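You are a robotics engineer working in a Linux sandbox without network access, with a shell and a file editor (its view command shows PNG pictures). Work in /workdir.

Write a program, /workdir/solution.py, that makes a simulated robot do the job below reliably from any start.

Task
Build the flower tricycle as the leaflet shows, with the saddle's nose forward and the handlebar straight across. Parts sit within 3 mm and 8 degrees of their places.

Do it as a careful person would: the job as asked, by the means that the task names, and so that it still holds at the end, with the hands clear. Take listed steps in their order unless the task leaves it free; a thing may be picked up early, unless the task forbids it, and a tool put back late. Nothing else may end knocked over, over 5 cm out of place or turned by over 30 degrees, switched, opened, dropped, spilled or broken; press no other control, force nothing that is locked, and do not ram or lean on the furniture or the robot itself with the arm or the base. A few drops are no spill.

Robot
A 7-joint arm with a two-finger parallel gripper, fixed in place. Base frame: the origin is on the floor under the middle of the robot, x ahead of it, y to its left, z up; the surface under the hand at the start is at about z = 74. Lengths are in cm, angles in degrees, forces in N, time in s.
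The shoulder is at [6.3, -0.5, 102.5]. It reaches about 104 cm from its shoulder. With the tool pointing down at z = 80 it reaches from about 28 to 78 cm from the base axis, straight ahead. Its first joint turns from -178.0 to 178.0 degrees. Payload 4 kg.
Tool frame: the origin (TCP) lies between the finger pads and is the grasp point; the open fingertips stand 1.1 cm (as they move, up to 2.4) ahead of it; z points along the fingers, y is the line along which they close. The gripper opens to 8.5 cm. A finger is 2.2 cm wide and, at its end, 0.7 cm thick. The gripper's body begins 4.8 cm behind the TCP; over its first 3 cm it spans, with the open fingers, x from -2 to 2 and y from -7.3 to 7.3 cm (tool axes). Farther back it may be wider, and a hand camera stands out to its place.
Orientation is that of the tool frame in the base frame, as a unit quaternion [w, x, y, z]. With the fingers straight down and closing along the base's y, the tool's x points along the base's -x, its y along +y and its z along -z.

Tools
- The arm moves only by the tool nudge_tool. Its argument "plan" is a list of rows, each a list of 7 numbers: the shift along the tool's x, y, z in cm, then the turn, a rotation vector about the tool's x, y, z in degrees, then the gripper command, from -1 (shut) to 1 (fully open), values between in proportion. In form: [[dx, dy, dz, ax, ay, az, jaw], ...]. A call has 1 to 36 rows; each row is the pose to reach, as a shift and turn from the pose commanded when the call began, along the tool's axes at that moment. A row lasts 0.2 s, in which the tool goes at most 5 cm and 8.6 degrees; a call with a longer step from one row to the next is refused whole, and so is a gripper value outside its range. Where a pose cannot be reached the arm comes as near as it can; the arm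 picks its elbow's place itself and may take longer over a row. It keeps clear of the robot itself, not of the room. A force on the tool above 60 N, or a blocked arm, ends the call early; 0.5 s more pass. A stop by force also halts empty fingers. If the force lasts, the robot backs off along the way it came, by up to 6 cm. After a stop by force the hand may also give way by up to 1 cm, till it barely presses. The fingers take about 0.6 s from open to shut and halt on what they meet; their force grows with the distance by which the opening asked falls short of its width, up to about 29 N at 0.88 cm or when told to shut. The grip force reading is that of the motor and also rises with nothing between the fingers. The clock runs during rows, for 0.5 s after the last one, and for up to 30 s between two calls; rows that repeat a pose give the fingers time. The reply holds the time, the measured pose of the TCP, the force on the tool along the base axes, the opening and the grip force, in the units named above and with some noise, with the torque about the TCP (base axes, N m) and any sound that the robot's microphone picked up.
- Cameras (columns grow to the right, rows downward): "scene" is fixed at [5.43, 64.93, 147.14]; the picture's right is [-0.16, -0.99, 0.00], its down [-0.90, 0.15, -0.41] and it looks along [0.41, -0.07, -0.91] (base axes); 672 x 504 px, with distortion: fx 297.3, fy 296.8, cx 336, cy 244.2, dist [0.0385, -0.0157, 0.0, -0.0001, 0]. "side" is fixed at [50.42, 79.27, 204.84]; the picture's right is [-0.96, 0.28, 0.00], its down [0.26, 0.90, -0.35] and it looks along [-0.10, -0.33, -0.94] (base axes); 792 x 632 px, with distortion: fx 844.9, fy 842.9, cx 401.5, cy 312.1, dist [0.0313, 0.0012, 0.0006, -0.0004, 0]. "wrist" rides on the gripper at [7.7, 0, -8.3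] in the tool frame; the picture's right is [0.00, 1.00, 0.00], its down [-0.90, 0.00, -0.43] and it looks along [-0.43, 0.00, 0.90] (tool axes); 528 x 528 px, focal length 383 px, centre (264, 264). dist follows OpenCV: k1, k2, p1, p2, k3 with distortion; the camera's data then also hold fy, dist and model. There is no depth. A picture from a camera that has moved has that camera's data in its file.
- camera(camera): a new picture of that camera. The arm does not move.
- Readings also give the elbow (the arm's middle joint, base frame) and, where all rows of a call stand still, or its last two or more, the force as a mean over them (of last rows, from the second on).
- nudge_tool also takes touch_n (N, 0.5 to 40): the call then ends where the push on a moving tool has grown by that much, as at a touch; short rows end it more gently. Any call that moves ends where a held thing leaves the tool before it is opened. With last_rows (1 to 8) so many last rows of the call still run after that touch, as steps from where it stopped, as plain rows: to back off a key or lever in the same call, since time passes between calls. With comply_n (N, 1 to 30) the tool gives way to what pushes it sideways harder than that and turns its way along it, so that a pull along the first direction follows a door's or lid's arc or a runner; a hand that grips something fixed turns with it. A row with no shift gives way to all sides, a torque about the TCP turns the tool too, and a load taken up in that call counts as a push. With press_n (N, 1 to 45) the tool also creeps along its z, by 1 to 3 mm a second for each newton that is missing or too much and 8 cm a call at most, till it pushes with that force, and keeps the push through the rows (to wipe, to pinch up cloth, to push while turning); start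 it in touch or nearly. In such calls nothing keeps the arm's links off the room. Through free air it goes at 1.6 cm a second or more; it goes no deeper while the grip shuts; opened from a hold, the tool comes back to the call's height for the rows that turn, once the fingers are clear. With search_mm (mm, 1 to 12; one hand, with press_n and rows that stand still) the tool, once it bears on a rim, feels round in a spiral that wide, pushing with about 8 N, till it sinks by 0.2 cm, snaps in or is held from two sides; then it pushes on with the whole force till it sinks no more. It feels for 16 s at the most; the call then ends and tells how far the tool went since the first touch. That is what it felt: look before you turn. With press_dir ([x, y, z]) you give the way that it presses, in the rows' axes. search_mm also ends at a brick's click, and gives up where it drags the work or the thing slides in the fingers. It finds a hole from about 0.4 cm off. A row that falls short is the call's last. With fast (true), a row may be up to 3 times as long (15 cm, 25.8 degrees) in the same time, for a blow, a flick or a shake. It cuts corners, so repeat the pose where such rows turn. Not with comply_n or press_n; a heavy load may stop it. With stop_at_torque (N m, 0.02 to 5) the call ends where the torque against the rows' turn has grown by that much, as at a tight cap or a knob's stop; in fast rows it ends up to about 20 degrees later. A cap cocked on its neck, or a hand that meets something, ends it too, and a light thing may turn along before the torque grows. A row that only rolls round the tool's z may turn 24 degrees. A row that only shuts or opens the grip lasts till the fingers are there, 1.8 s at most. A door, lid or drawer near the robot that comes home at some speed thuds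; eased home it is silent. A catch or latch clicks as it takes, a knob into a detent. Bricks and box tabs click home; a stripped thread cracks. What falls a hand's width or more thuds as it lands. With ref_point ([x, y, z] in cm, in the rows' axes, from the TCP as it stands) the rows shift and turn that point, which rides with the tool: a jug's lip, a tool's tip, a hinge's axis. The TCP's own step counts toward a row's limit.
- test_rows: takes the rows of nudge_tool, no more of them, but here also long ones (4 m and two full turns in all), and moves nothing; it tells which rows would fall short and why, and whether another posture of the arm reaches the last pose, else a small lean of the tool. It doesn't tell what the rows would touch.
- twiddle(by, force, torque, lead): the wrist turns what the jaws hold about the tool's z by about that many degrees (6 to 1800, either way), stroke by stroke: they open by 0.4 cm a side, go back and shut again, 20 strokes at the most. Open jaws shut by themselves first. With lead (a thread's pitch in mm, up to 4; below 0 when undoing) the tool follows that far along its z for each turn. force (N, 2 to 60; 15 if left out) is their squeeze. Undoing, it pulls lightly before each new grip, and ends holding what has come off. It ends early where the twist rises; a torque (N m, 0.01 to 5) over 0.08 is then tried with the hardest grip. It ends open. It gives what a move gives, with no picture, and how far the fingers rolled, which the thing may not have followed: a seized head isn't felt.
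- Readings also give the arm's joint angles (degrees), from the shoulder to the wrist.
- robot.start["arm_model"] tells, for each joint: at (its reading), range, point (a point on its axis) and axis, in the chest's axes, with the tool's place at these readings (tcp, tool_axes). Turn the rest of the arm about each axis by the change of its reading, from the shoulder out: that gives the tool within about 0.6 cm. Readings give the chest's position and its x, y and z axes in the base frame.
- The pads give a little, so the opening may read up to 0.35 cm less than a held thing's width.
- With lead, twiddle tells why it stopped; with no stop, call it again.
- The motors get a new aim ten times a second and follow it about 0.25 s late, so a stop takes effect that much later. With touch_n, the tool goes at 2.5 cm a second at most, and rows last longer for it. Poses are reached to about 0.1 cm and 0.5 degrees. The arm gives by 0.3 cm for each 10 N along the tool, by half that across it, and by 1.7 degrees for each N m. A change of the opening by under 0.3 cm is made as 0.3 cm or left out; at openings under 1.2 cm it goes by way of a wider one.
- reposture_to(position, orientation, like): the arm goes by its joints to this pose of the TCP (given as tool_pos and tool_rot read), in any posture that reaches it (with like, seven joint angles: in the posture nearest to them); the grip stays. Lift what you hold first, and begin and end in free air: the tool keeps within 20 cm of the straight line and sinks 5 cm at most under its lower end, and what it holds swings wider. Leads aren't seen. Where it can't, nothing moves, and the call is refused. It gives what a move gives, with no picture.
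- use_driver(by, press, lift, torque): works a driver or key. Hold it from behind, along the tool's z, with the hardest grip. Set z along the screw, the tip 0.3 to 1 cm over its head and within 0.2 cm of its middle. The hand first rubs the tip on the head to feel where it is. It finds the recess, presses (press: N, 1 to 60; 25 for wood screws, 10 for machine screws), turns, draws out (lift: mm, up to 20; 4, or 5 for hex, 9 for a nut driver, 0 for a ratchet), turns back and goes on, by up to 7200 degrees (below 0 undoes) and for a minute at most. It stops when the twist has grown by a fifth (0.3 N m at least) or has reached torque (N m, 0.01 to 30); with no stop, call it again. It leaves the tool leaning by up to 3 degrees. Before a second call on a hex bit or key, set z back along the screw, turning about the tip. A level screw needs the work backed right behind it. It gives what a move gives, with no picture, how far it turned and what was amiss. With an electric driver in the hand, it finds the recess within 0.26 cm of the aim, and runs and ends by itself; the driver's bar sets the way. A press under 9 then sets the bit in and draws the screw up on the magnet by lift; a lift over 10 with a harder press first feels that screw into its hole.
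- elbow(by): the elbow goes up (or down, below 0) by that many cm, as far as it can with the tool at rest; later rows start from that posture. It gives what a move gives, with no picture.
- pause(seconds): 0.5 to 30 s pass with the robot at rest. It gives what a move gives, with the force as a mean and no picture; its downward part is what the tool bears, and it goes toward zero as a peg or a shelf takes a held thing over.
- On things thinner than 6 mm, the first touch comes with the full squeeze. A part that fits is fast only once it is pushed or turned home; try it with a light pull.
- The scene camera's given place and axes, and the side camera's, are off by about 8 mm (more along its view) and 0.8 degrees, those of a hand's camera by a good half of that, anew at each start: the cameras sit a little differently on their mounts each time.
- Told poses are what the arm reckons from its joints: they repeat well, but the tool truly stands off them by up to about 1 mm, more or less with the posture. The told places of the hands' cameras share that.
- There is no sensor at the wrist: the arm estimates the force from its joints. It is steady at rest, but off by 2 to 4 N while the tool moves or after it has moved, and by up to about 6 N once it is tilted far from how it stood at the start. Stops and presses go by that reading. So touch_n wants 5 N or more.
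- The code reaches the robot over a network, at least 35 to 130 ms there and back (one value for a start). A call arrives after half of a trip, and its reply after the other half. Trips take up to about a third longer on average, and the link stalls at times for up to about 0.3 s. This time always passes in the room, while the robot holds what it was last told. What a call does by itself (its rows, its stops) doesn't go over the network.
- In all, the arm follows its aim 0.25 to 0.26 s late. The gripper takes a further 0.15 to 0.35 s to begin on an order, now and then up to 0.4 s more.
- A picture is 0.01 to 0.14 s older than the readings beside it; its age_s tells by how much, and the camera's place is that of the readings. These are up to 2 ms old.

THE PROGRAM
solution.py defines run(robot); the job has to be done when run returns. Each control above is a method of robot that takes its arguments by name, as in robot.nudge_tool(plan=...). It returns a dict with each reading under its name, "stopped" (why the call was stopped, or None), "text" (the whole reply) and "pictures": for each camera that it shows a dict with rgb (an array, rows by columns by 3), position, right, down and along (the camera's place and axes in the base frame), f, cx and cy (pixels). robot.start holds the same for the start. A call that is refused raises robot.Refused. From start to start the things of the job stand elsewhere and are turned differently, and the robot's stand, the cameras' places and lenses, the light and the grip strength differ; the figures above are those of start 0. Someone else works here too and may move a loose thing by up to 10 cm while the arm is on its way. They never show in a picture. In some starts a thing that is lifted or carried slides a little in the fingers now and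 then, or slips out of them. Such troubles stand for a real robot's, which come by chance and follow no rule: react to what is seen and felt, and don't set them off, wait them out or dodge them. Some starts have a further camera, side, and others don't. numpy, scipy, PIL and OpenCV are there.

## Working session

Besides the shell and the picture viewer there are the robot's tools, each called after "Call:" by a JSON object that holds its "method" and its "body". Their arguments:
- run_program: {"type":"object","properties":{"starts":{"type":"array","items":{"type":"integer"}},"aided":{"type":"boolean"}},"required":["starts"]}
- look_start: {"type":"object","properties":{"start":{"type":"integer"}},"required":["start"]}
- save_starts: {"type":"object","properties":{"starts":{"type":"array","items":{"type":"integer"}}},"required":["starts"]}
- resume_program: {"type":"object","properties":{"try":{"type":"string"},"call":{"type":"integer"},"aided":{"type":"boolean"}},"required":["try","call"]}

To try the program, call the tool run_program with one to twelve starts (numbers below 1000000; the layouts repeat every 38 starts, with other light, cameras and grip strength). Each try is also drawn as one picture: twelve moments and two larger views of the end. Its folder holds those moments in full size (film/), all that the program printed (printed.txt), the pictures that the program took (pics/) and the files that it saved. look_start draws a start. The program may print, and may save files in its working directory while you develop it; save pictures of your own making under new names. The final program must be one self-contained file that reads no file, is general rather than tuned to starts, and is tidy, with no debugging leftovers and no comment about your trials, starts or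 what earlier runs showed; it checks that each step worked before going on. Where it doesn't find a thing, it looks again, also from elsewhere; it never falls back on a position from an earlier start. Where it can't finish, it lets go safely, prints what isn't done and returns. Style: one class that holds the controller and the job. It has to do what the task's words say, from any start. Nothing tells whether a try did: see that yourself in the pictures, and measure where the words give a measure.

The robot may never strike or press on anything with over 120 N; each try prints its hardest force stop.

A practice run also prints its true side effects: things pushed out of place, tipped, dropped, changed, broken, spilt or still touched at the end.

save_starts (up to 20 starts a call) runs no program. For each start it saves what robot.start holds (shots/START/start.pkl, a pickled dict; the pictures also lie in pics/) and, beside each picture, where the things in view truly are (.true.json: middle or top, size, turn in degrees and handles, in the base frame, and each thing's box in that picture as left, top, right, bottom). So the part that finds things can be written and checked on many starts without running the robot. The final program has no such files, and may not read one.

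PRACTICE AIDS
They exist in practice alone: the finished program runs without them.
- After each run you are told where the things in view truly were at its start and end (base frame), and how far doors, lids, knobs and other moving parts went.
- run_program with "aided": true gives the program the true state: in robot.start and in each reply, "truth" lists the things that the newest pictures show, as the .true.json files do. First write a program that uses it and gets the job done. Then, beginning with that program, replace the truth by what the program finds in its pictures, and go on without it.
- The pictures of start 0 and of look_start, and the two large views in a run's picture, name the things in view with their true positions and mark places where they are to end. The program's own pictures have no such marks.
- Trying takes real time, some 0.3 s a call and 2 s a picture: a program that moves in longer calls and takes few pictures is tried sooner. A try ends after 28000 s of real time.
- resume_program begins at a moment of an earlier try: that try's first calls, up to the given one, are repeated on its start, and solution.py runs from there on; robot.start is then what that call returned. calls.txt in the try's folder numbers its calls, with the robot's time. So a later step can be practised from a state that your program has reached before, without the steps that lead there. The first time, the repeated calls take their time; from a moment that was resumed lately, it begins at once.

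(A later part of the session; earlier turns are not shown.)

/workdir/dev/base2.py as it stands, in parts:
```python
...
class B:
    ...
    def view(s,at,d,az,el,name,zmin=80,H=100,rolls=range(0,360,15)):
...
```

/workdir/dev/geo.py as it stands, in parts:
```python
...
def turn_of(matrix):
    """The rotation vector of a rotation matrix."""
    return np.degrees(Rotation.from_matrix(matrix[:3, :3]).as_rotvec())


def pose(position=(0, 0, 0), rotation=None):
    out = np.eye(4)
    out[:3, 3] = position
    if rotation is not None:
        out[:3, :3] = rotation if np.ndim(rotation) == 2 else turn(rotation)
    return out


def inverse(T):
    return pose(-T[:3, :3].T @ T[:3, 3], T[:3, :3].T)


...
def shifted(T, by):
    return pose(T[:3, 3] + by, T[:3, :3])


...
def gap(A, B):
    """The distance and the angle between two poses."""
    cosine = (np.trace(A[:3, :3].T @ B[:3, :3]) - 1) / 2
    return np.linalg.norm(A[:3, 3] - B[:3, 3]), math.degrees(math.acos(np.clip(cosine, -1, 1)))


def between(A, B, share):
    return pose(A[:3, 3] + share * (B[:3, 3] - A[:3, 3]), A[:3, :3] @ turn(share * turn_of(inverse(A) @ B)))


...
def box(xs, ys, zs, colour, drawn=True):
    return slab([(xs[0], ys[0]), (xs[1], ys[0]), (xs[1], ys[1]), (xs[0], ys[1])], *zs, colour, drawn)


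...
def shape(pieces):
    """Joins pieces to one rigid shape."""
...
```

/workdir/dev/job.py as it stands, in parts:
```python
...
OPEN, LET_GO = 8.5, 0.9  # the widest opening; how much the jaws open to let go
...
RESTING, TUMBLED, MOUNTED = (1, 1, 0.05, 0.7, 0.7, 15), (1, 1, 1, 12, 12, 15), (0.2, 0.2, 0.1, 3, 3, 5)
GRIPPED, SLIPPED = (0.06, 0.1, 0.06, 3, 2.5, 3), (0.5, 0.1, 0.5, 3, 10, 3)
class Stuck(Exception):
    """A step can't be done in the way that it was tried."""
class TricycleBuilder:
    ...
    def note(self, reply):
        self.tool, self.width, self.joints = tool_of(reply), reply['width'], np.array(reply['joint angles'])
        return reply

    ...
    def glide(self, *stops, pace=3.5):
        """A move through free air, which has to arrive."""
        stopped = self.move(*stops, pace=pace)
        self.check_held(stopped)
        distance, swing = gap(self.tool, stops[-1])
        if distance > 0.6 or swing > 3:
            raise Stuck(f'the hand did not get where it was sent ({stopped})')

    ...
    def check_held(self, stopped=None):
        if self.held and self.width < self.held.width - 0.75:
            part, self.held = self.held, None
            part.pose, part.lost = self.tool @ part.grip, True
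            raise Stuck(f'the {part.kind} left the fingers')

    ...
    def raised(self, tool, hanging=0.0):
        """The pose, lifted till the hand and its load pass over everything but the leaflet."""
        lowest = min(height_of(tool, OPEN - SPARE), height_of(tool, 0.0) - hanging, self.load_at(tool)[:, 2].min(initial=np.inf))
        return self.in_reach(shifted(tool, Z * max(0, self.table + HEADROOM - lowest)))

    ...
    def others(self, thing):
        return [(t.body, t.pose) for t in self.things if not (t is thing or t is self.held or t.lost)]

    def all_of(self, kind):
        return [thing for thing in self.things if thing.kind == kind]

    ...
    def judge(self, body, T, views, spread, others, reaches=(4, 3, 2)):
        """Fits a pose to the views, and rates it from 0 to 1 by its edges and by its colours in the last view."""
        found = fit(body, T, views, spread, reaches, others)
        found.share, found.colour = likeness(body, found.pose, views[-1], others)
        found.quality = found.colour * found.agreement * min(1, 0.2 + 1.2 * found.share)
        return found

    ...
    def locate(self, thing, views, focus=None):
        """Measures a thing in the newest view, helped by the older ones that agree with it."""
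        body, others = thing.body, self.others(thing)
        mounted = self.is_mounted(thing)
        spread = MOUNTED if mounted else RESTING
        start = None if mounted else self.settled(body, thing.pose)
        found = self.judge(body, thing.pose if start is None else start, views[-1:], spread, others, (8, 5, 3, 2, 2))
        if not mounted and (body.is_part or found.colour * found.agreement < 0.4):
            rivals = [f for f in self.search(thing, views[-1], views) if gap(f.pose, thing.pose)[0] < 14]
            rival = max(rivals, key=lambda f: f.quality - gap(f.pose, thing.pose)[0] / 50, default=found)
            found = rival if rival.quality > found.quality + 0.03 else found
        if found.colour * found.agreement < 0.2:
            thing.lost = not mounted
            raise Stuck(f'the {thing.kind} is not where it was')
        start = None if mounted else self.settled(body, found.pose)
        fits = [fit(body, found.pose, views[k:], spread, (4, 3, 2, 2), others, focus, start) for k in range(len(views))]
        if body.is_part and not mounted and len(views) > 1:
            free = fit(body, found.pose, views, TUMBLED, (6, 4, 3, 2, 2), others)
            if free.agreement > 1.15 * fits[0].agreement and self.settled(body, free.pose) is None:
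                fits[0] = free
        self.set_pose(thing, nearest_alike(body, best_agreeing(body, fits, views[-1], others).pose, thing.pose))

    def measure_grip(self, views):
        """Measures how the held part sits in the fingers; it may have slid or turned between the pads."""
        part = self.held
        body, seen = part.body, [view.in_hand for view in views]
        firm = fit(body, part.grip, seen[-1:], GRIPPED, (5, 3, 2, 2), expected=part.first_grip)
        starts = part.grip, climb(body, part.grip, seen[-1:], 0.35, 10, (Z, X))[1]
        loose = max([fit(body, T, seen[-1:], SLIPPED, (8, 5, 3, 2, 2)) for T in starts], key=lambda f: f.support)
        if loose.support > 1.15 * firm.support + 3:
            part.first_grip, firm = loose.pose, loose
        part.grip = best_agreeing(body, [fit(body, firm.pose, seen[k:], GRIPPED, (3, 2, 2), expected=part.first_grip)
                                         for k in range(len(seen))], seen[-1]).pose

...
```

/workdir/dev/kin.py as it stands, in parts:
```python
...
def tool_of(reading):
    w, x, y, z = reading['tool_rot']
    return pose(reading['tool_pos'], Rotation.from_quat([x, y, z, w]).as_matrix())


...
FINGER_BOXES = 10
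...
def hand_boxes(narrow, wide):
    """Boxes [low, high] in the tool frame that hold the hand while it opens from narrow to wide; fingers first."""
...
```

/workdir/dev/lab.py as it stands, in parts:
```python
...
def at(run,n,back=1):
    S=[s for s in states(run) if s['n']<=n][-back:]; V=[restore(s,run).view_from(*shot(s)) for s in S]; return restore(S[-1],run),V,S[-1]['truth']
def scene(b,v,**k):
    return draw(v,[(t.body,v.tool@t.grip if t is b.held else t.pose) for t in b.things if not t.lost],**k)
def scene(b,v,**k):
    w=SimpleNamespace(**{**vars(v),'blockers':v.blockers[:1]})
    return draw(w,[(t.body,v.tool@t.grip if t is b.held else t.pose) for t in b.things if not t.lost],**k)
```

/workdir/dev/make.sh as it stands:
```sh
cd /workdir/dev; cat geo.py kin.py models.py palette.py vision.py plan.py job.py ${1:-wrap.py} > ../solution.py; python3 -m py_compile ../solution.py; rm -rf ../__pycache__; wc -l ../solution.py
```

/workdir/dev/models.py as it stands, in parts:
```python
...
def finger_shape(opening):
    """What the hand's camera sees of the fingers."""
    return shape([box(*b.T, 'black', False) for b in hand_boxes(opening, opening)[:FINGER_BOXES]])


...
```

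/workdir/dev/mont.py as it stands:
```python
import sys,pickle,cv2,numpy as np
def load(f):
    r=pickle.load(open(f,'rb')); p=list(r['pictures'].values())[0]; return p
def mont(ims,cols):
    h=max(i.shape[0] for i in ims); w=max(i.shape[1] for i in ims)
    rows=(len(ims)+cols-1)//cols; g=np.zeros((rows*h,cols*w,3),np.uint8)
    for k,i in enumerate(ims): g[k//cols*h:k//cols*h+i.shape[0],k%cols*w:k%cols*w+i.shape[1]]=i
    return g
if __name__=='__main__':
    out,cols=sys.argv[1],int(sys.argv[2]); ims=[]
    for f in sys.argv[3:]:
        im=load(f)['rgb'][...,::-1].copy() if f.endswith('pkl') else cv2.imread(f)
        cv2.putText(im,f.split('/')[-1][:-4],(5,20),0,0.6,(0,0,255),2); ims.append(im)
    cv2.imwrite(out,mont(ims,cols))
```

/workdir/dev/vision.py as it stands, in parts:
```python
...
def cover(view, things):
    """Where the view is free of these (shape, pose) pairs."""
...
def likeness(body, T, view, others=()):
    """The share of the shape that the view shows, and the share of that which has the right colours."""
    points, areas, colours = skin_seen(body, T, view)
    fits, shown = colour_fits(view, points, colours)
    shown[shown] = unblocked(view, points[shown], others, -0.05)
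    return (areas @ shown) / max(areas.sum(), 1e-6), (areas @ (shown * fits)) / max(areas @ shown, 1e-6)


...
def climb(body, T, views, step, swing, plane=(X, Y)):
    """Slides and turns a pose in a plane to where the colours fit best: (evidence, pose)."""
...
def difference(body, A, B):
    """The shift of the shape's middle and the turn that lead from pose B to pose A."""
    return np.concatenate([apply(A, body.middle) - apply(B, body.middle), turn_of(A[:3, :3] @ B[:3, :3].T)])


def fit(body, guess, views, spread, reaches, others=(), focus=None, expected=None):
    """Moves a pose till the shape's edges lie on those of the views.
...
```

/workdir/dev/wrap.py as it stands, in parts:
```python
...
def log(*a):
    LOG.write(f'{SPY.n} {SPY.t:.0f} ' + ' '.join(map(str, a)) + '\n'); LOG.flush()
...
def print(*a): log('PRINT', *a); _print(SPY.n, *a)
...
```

```bash
cd /workdir && cat > dev/ed.py <<'E'
import sys
class Ed:
    def __init__(s,name): s.p=f'/workdir/dev/{name}.py'; s.s=open(s.p).read()
    def rep(s,a,b,n=1):
        assert a in s.s,'MISSING: '+a
        s.s=s.s.replace(a,b,n); return s
    def span(s,a,b,new):
        i=s.s.index(a); j=s.s.index(b,i+1); s.s=s.s[:i]+new+s.s[j:]; return s
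    def __enter__(s): return s
    def __exit__(s,t,*a):
        if t is None: open(s.p,'w').write(s.s)
E
export OMP_NUM_THREADS=1 OPENBLAS_NUM_THREADS=1 PYTHONPATH=/workdir/dev; python3 - <<'E'
from ed import Ed
with Ed('models') as e:
    e.span('def finger_shape','def strip_shape','''def finger_shape(opening):
    """What the hand's camera sees of the fingers."""
    boxes = hand_boxes(opening, opening)[:FINGER_BOXES // 2]
    return shape([box(xs, side * np.maximum(ys, opening / 2), zs, 'black', False)
                  for xs, ys, zs in boxes.transpose(0, 2, 1) for side in (-1, 1)])


''')
with Ed('job') as e:
    e.span('    def note(self','    def glide','''    def note(self, reply, aim=None):
        """Takes over the readings. The hand scatters a little about the pose commanded, which rows count from."""
        self.tool, self.width, self.joints = tool_of(reply), reply['width'], np.array(reply['joint angles'])
        arrived = aim is not None and not reply['stopped'] and (np.array(gap(aim, self.tool)) < (0.35, 1.5)).all()
        self.aim = between(aim, self.tool, 0.2) if arrived else self.tool
        return reply['stopped']

    def move(self, *stops, pace=3.5, settle=1, **options):
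        """Goes through the poses on straight lines, at pace cm a row; tells why it was stopped, if it was."""
        path, last = [], self.aim
        for stop in stops:
            distance, swing = gap(last, stop)
            count = max(1, math.ceil(distance / pace), math.ceil(swing / 7))
            path += [between(last, stop, k / count) for k in range(1, count + 1)]
            last = stop
        path += [last] * settle
        for first in range(0, len(path), 36):
            steps = [inverse(self.aim) @ T for T in path[first:first + 36]]
            rows = [[*map(float, (*step[:3, 3], *turn_of(step))), 2 * self.opening / OPEN - 1] for step in steps]
            stopped = self.note(self.robot.nudge_tool(plan=rows, **options), None if 'press_n' in options else self.aim @ steps[-1])
            if stopped:
                return stopped
        return None

''')
    e.rep("self.move(self.tool, settle=2)","self.move(self.aim, settle=2)")
    e.rep("""        reply = self.note(self.robot.reposture_to(position=target[:3, 3].tolist(), orientation=[w, x, y, z],
                                                  like=joints.tolist()))
        self.check_held(reply['stopped'])
        if gap(self.tool, target)[0] > 1.5:
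            raise Stuck(f"the arm stopped on its way ({reply['stopped']})")""",
"""        reply = self.robot.reposture_to(position=target[:3, 3].tolist(), orientation=[w, x, y, z], like=joints.tolist())
        stopped = self.note(reply, target)
        self.check_held()
        if gap(self.tool, target)[0] > 1.5:
            raise Stuck(f'the arm stopped on its way ({stopped})')""")
    e.rep("self.check_held(stopped)","self.check_held()").rep("def check_held(self, stopped=None)","def check_held(self)")
    e.rep("above = self.raised(self.tool)","above = self.raised(self.aim)")
    e.rep("self.move(shifted(self.tool, aside), pace=0.5)","self.move(shifted(self.aim, aside), pace=0.5)")
    e.rep("self.move(self.tool @ pose((0, 0, -5))","self.move(self.aim @ pose((0, 0, -5))",9)
    e.rep("self.glide(shifted(self.tool, 3 * Z)","self.glide(shifted(self.aim, 3 * Z)")
    e.rep("mouth, way = self.tool,","mouth, way = self.aim,")
    e.rep("self.move(self.tool, settle=2, press_n","self.move(self.aim, settle=2, press_n")
    e.rep("""        around = [(fingers, np.eye(4))] + [(body, inverse(view.tool) @ T) for body, T in self.others(None)]
        view.in_hand = SimpleNamespace(**{**vars(view), 'camera': self.mount @ self.correction, 'blockers': around})
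        view.blockers = [(fingers, view.tool)] + ([(self.held.body, view.tool @ self.held.grip)] if self.held else [])
        view.free = cover(view, view.blockers)
""","""        view.blockers, view.free = [(fingers, view.tool)], cover(view, [(fingers, view.tool)])
        around = [(body, inverse(view.tool) @ T) for body, T in view.blockers + self.others(None)]
        view.in_hand = SimpleNamespace(**{**vars(view), 'camera': self.mount @ self.correction, 'blockers': around})
        if self.held:
            view.blockers = view.blockers + [(self.held.body, view.tool @ self.held.grip)]
            view.free = cover(view, view.blockers)
""")
E
cat > dev/t14.py <<'E'
exec(open('/workdir/dev/lab.py').read())
ims=[]
for a in sys.argv[1:]:
    run,n=a.split(':'); b,V,tr=at(run,int(n)); v=V[-1]; f=b.all_of('frame')[0]
    j=b.judge(f.body,f.pose,V,RESTING,b.others(f),(8,5,3,2,2)); p=b.held; old=p.grip; seen=[v.in_hand]
    firm = fit(p.body, p.grip, seen, GRIPPED, (5, 3, 2, 2), expected=p.first_grip)
    starts = p.grip, climb(p.body, p.grip, seen, 0.35, 10, (Z, X))[1]
    L=[fit(p.body, T, seen, SLIPPED, (8, 5, 3, 2, 2)) for T in starts]
    print(a,'frame %.2f %.2f %.2f %.0f'%(j.share,j.colour,j.agreement,j.support))
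    for x in [firm]+L: print('   ',difference(p.body,x.pose,old).round(2),'%.0f %.2f'%(x.support,x.agreement),np.round(likeness(p.body,x.pose,seen[0]),2))
    b.measure_grip(V); im=scene(b,v,scale=3,step=2.5)[250*3:500*3,180*3:345*3]; ims.append(im)
cv2.imwrite('/tmp/v.png',mont(ims,3))
E
python3 dev/t14.py 012_start11:75 012_start11:77 012_start18:110 011_start18:124 011_start18:142 011_start18:156
```

```text
Traceback (most recent call last):
  File "/workdir/dev/t14.py", line 1, in <module>
    exec(open('/workdir/dev/lab.py').read())
    ~~~~^^^^^^^^^^^^^^^^^^^^^^^^^^^^^^^^^^^^
  File "<string>", line 3, in <module>
  File "geo.py", line 6, in <module>
    firm = fit(p.body, p.grip, seen, GRIPPED, (5, 3, 2, 2), expected=p.first_grip)
    ^^^^^^
ModuleNotFoundError: No module named 'cv2'
```

View /tmp/v.png

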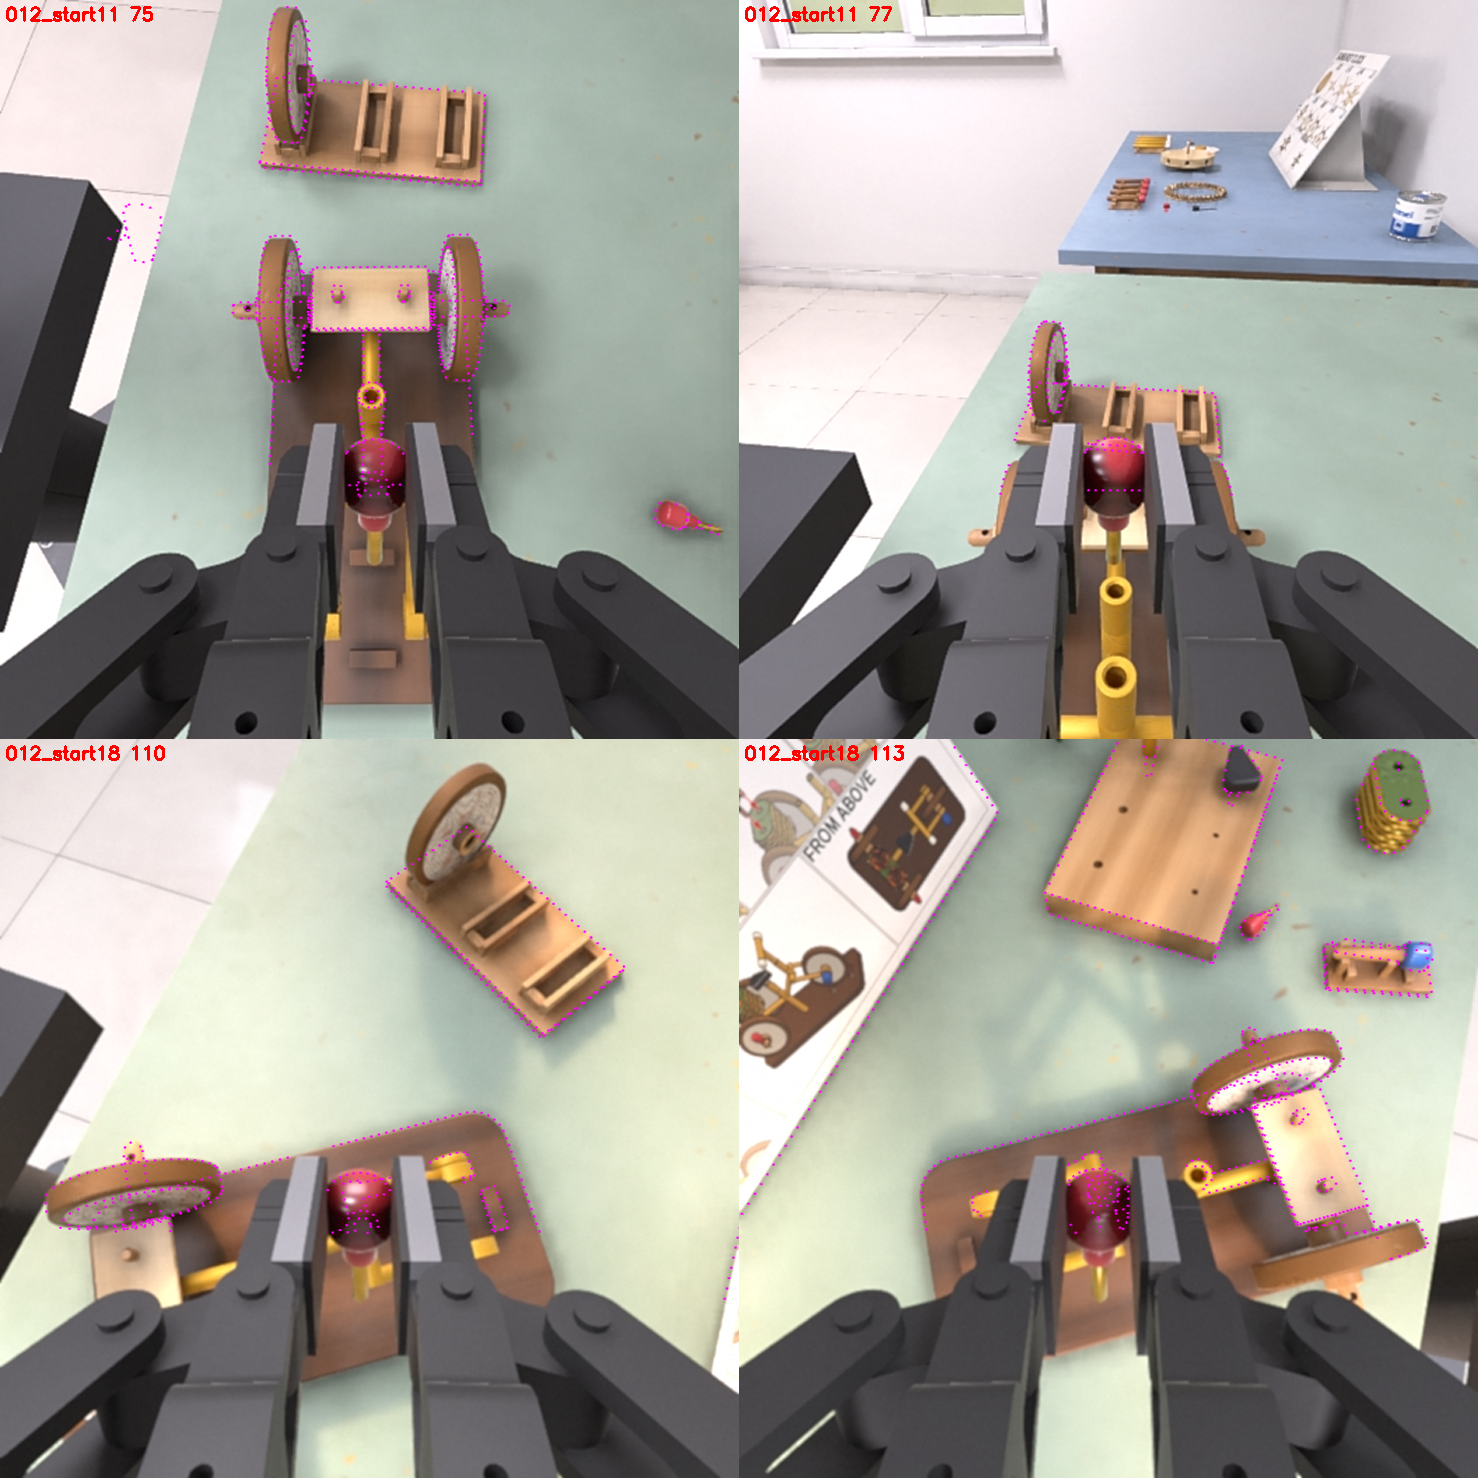

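```bash
cd /workdir && rm -f /tmp/v.png; export OMP_NUM_THREADS=1 OPENBLAS_NUM_THREADS=1; python3 dev/t14.py 012_start11:75 012_start11:77 012_start18:110 011_start18:124 011_start18:142 011_start18:156; python3 -c "
import cv2; i=cv2.imread('/tmp/v.png'); cv2.imwrite('/tmp/v.png',cv2.resize(i,None,fx=.7,fy=.7,interpolation=cv2.INTER_AREA))"
```

```text
012_start11:75 frame 0.46 0.92 0.81 261
    [ 0.02 -0.01  0.01  0.14 -1.07  0.84] 59 0.67 [0.98 0.51]
    [-0.08 -0.02  0.15  0.09 -2.63  0.89] 64 0.71 [0.98 0.52]
    [-0.61 -0.03  0.75  0.1  -5.2   0.72] 58 0.59 [1.   0.53]
012_start11:77 frame 0.14 0.87 0.85 109
    [-0.   -0.01  0.    0.06  0.47  0.27] 57 0.63 [0.98 0.46]
    [ 0.01 -0.    0.04  0.02  2.63 -0.2 ] 57 0.64 [0.97 0.45]
    [-0.48 -0.02  0.59  0.1  -7.2   1.02] 51 0.53 [1.  0.5]
012_start18:110 frame 0.28 0.95 0.83 128
    [ 0.05  0.03  0.03 -0.09 -1.01 -0.48] 43 0.50 [0.97 0.5 ]
    [-0.04  0.02  0.25 -0.08 -0.81 -0.74] 53 0.62 [0.98 0.53]
    [ -0.73  -0.     1.19  -0.05 -12.56  -0.76] 46 0.42 [1.   0.57]
011_start18:124 frame 0.14 0.73 0.74 149
    [-0.02 -0.01 -0.02  0.03  1.06  0.13] 45 0.56 [0.97 0.51]
    [-0.02 -0.01 -0.1   0.   -0.75  0.1 ] 50 0.61 [0.96 0.51]
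    [-0.32  0.01  1.11  0.04 16.52  0.09] 19 0.27 [0.98 0.6 ]
011_start18:142 frame 0.47 0.90 0.85 213
    [ 0.   -0.04  0.01  2.87 -0.43 -0.3 ] 71 0.72 [0.98 0.79]
    [-0.03 -0.04  0.07  2.88 -0.29 -0.18] 70 0.72 [0.98 0.8 ]
    [-0.58 -0.06  0.97  2.14  7.83 -0.32] 53 0.52 [1.   0.82]
011_start18:156 frame 0.34 0.83 0.85 179
    [ 0.01  0.   -0.   -0.03  0.29  0.04] 29 0.57 [0.89 0.59]
    [ 0.02  0.   -0.05  0.09 -0.57 -0.02] 30 0.56 [0.89 0.59]
    [ -1.09  -0.01   0.8   -0.42 -17.22  -0.09] 29 0.41 [0.99 0.75]
```

View /tmp/v.png

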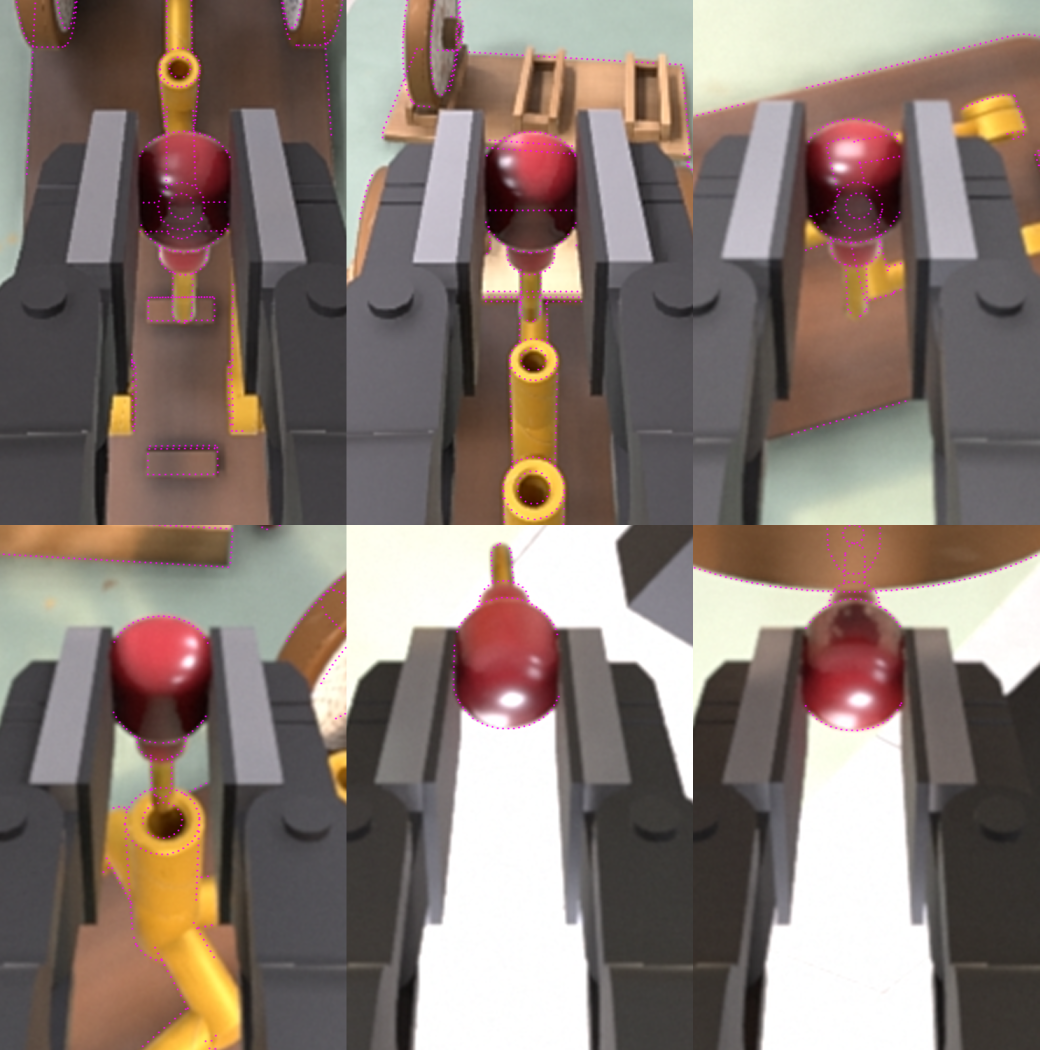

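```bash
cd /workdir/dev && python3 - <<'E'
from ed import Ed
with Ed('job') as e:
    e.rep("for T in starts], key=lambda f: f.support)","for T in starts], key=lambda f: f.agreement)")
    e.rep("if loose.support > 1.15 * firm.support + 3:","if loose.support > 1.15 * firm.support + 3 and loose.agreement > 1.1 * firm.agreement:")
    e.rep("""        if not mounted and (body.is_part or""","""        if found.share < 0.03:
            return
        if not mounted and (body.is_part or""")
E
sh make.sh; cat > L <<'E'
#!/bin/sh
# L run from to : compact log
grep -v PICTURE /workdir/runs/$1/log.txt | awk -v a=${2:-0} -v b=${3:-99999} '$1>=a && $1<=b' | sed 's/ e\[[^]]*\]//; s/  */ /g' | cut -d' ' -f1,3- | cut -c1-${4:-220}
E
cat > S <<'E'
#!/bin/sh
# S run : plans, troubles and pushes
grep -E "PLAN|PRINT|REFUSED|END|touch_n': 8|press_n|heard|Error|stopped" /workdir/runs/$1/log.txt | awk -v a=${2:-0} '$1>=a' | sed 's/  */ /g' | cut -d' ' -f1,3- | cut -c1-${3:-260}
E
chmod +x L S
```

```text
1782 ../solution.py
```

Call:
{"method": "run_program", "body": {"starts": [18,11], "aided": true}}

```text
start 18: the program ran to its end; ended at 799 s after 404 calls; force stops 0; side effects: none; picture: runs/013_start18/film.png
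truly, at the start (base frame, cm): tricycle frame middle [41.8, 9.9, 80.5], turned 35.0 degrees; coiled paper wheel middle [40.2, 42.0, 79.1], turned -120.0 degrees; coiled paper wheel middle [45.9, 38.7, 79.1], turned -120.0 degrees; coiled paper wheel middle [51.6, 35.7, 79.1], turned -120.0 degrees; red linchpin middle [40.4, -15.3, 74.8], turned 151.0 degrees; orange paper rose middle [63.1, -29.0, 76.2], turned -51.0 degrees; red linchpin middle [61.5, 2.3, 74.8], turned -163.0 degrees; orange paper rose middle [53.7, -33.7, 76.2], turned -99.0 degrees; black saddle middle [46.0, -26.6, 76.3], turned -65.0 degrees; gold handlebar middle [54.0, -27.3, 77.5], turned -90.0 degrees; blue-headed axle middle [31.3, -14.0, 76.1], turned -73.0 degrees; woven flower holder middle [33.0, -29.8, 75.7], turned 19.0 degrees; wheel stand middle [45.9, 38.9, 75.0], turned -120.0 degrees; axle rest middle [30.7, -14.2, 75.1], turned -73.0 degrees; leaflet middle [75.8, 1.5, 87.3], turned -93.0 degrees
truly, at the end (base frame, cm): tricycle frame middle [41.7, 10.0, 80.5], turned 35.0 degrees; coiled paper wheel middle [48.7, 15.1, 79.9], turned -145.0 degrees; coiled paper wheel middle [37.6, 0.5, 80.1], turned 35.0 degrees; coiled paper wheel middle [31.3, 9.4, 80.1], turned -145.0 degrees; red linchpin middle [38.9, -1.2, 80.9], turned 168.0 degrees; orange paper rose middle [33.4, 6.6, 85.5], turned 108.0 degrees; red linchpin middle [30.2, 11.2, 80.9], turned -68.0 degrees; orange paper rose middle [35.6, 3.3, 85.5], turned -176.0 degrees; black saddle middle [40.1, 8.9, 84.7], turned 34.0 degrees; gold handlebar middle [44.0, 11.6, 88.1], turned 35.0 degrees; blue-headed axle middle [49.4, 14.2, 79.9], turned 35.0 degrees; woven flower holder middle [34.5, 5.0, 83.6],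 turned 35.0 degrees; wheel stand middle [45.9, 38.9, 75.0], turned -120.0 degrees; leaflet middle [75.8, 1.5, 87.3], turned -93.0 degrees; axle rest middle [30.7, -14.2, 75.1], turned -73.0 degrees; pin block middle [50.0, -20.5, 75.2], turned -90.0 degrees
213 front wheel: the wheel did not go in
216 front wheel: the frame or the grip is not as planned for
306 right rose: the rose left the fingers
353 saddle: the saddle lies otherwise than planned for
368 saddle: the frame or the grip is not as planned for

start 11: the program ran to its end; ended at 560 s after 290 calls; force stops 0; side effects: tc basket is still touched; picture: runs/013_start11/film.png
truly, at the start (base frame, cm): tricycle frame middle [41.8, 1.2, 80.5], turned -83.0 degrees; coiled paper wheel middle [32.4, 28.8, 79.1], turned -89.0 degrees; coiled paper wheel middle [38.9, 28.9, 79.1], turned -89.0 degrees; coiled paper wheel middle [45.4, 29.3, 79.1], turned -89.0 degrees; red linchpin middle [62.7, -0.1, 74.8], turned -103.0 degrees; orange paper rose middle [34.2, -31.4, 76.2], turned 177.0 degrees; red linchpin middle [44.5, -44.9, 74.8], turned -35.0 degrees; orange paper rose middle [66.6, -22.3, 76.2], turned 147.0 degrees; black saddle middle [60.6, -49.2, 75.2], turned -27.0 degrees; gold handlebar middle [54.0, -37.3, 77.5], turned -90.0 degrees; blue-headed axle middle [31.8, -20.2, 76.1], turned -60.0 degrees; woven flower holder middle [33.3, -39.0, 75.7], turned 36.0 degrees; wheel stand middle [38.9, 29.0, 75.0], turned -89.0 degrees; leaflet middle [78.0, 4.4, 87.3], turned -94.0 degrees
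truly, at the end (base frame, cm): tricycle frame middle [40.9, 1.3, 80.5], turned -81.0 degrees; coiled paper wheel middle [42.2, -7.3, 79.9], turned 99.0 degrees; coiled paper wheel middle [34.2, 9.2, 80.1], turned -81.0 degrees; coiled paper wheel middle [45.0, 10.9, 80.1], turned -81.0 degrees; red linchpin middle [32.1, 9.0, 80.9], turned 22.0 degrees; orange paper rose middle [34.2, -31.4, 76.2], turned 177.0 degrees; red linchpin middle [47.1, 11.3, 80.9], turned 156.0 degrees; orange paper rose middle [66.6, -22.3, 76.2], turned 147.0 degrees; black saddle middle [60.6, -49.2, 75.2], turned -27.0 degrees; gold handlebar middle [54.0, -37.3, 77.5], turned -90.0 degrees; blue-headed axle middle [40.8, -7.5, 79.9], turned -82.0 degrees; woven flower holder middle [39.3, 10.0, 94.4], turned -82.0 degrees; wheel stand middle [38.9, 29.0, 75.0], turned -89.0 degrees; axle rest middle [31.4, -20.5, 75.1], turned -59.0 degrees; leaflet middle [78.0, 4.4, 87.3], turned -94.0 degrees
31 left rear wheel: the frame or the grip is not as planned for
36 left rear wheel: the frame or the grip is not as planned for
195 front axle: the frame or the grip is not as planned for
229 flower holder: the holder is not where it was
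253 flower holder: the holder did not go in
265 flower holder: the holder did not go in
277 flower holder: the holder did not go in
289 flower holder: the holder did not go in
289 Not done: flower holder
```

```bash
cd /workdir; dev/S 013_start18 | cut -c1-330; ls runs/013_start18/film; python3 -c "
import cv2; i=cv2.imread('runs/013_start18/film.png'); print(i.shape)"
```

```text
39 REFUSED reposture_to it found no way there; nothing moved
39 REFUSED reposture_to it found no way there; nothing moved
42 PLAN left rear wheel to left rear wheel cost 2.0 w 1.46 0 -15 cpu 5
60 nud 19 {'touch_n': 8} [31.93,9.61,85.41] e[-0.0,0.01,0.03] F[0.8,0.6,-0.8] w 1.4 32.2 
63 PLAN right rear wheel to right rear wheel cost 1.7 w 1.46 0 0 cpu 3
82 nud 20 {'touch_n': 8} [37.67,0.38,85.2] e[-0.01,-0.04,0.05] F[2.2,-2.9,-3.1] w 1.4 29.6 
85 PLAN left linchpin to head tube cost 6.2 w 1.58 -8 83 cpu 1
104 nud 11 {'touch_n': 8} [44.76,9.6,89.01] e[0.01,0.01,0.12] F[2.7,-4.6,2.5] w 1.58 33.9 
107 PLAN left linchpin to left linchpin cost 2.6 w 1.58 1 0 cpu 10
127 nud 10 {'touch_n': 8} [30.16,11.43,83.78] e[0.05,0.0,0.11] F[1.0,-1.3,-0.3] w 1.55 32.1 stopped in row 10: TOUCH
130 PLAN right linchpin to table cost 11.7 w 3.99 0 -15 cpu 3
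147 PLAN right linchpin to head tube cost 6.2 w 1.58 -8 82 cpu 1
166 nud 11 {'touch_n': 8} [44.73,9.72,89.11] e[0.03,0.0,0.14] F[1.2,-4.0,3.1] w 1.51 32.5 
169 PLAN right linchpin to right linchpin cost 1.3 w 1.58 -8 -9 cpu 6
189 nud 10 {'touch_n': 8} [39.16,-1.79,83.81] e[-0.01,0.05,0.23] F[0.6,-0.8,1.2] w 1.55 33.2 stopped in row 9: TOUCH
192 PLAN front wheel to front wheel cost 0.6 w 1.46 0 0 cpu 0
211 nud 12 {'touch_n': 8} [48.72,14.74,85.76] e[0.1,0.06,2.22] F[1.5,-1.7,0.0] w 1.4 28.5 stopped in row 4: TOUCH
212 nud 3 {'press_n': 8, 'search_mm': 3, 'press_dir': [-0.1, -0.0, 1.0]} [48.55,14.75,85.69] e[-0.17,0.01,-0.07] F[5.7,-2.6,9.6] w 1.4 28.9 the tool went since the first touch: [-0.17, 0.05, -0.05]
213 PRINT front wheel: the wheel did not go in
213 PLAN front wheel to front wheel cost 4.2 w 1.46 4 4 cpu 0
216 PRINT front wheel: the frame or the grip is not as planned for
216 PLAN front wheel to front wheel cost 0.1 w 1.46 14 -1 cpu 0
225 nud 12 {'touch_n': 8} [49.15,15.1,85.71] e[0.04,-0.02,0.25] F[1.2,0.1,4.1] w 1.4 29.1 
228 PLAN front axle to front axle cost 4.6 w 1.99 7 8 cpu 2
247 nud 21 {'touch_n': 8} [51.49,12.09,82.0] e[0.03,-0.07,-0.01] F[3.4,-2.3,-1.9] w 2.02 29.2 
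250 PLAN flower holder to flower holder cost 1.0 w 3.86 -8 -8 cpu 0
269 nud 8 {'touch_n': 8} [34.64,4.67,85.49] e[0.07,-0.16,0.33] F[2.7,-0.8,-0.6] w 3.82 30.5 stopped in row 8: TOUCH
272 PLAN left rose to left rose cost 0.8 w 3.5 8 6 cpu 4
291 nud 11 {'touch_n': 8} [33.45,6.38,88.49] e[-0.0,-0.1,0.03] F[1.3,-1.1,0.0] w 3.28 20.2 
294 PLAN right rose to right rose cost 0.6 w 3.5 0 -2 cpu 3
306 rep 0 [50.41,-12.88,100.65] F[2.5,-0.3,-1.8] w 2.48 0.0 [-16 23 1 84 -1 73 44] heard: thud stopped: the held thing left the tool
306 PRINT right rose: the rose left the fingers
309 PLAN right rose to table cost 8.7 w 3.5 53 -43 cpu 12
324 PLAN right rose to right rose cost 3.7 w 3.5 52 -35 cpu 4
344 nud 11 {'touch_n': 8} [36.18,2.71,88.36] e[-0.03,-0.02,0.19] F[0.2,-1.5,6.7] w 3.24 21.0 
347 PLAN saddle to saddle cost 2.2 w 3.05 0 0 cpu 1
353 PRINT saddle: the saddle lies otherwise than planned for
353 PLAN saddle to saddle cost 3.5 w 3.05 4 -9 cpu 4
368 PRINT saddle: the frame or the grip is not as planned for
368 PLAN saddle to saddle cost 0.0 w 3.05 8 -2 cpu 0
377 nud 11 {'touch_n': 8} [39.11,8.24,87.88] e[-0.0,-0.02,0.3] F[0.1,-1.4,-0.5] w 3.13 32.6 stopped in row 11: TOUCH
380 PLAN handlebar to handlebar cost 0.2 w 1.18 0 0 cpu 0
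399 nud 11 {'touch_n': 8} [43.96,11.57,91.48] e[-0.0,-0.03,0.27] F[0.2,-1.1,5.2] w 1.22 32.2 
402 END cpu 139
00_0s.png
01_29s.png
02_88s.png
03_123s.png
04_165s.png
05_208s.png
06_269s.png
07_332s.png
08_412s.png
09_546s.png
10_683s.png
11_799s.png
(1000, 1280, 3)
```

View /workdir/runs/013_start18/film.png

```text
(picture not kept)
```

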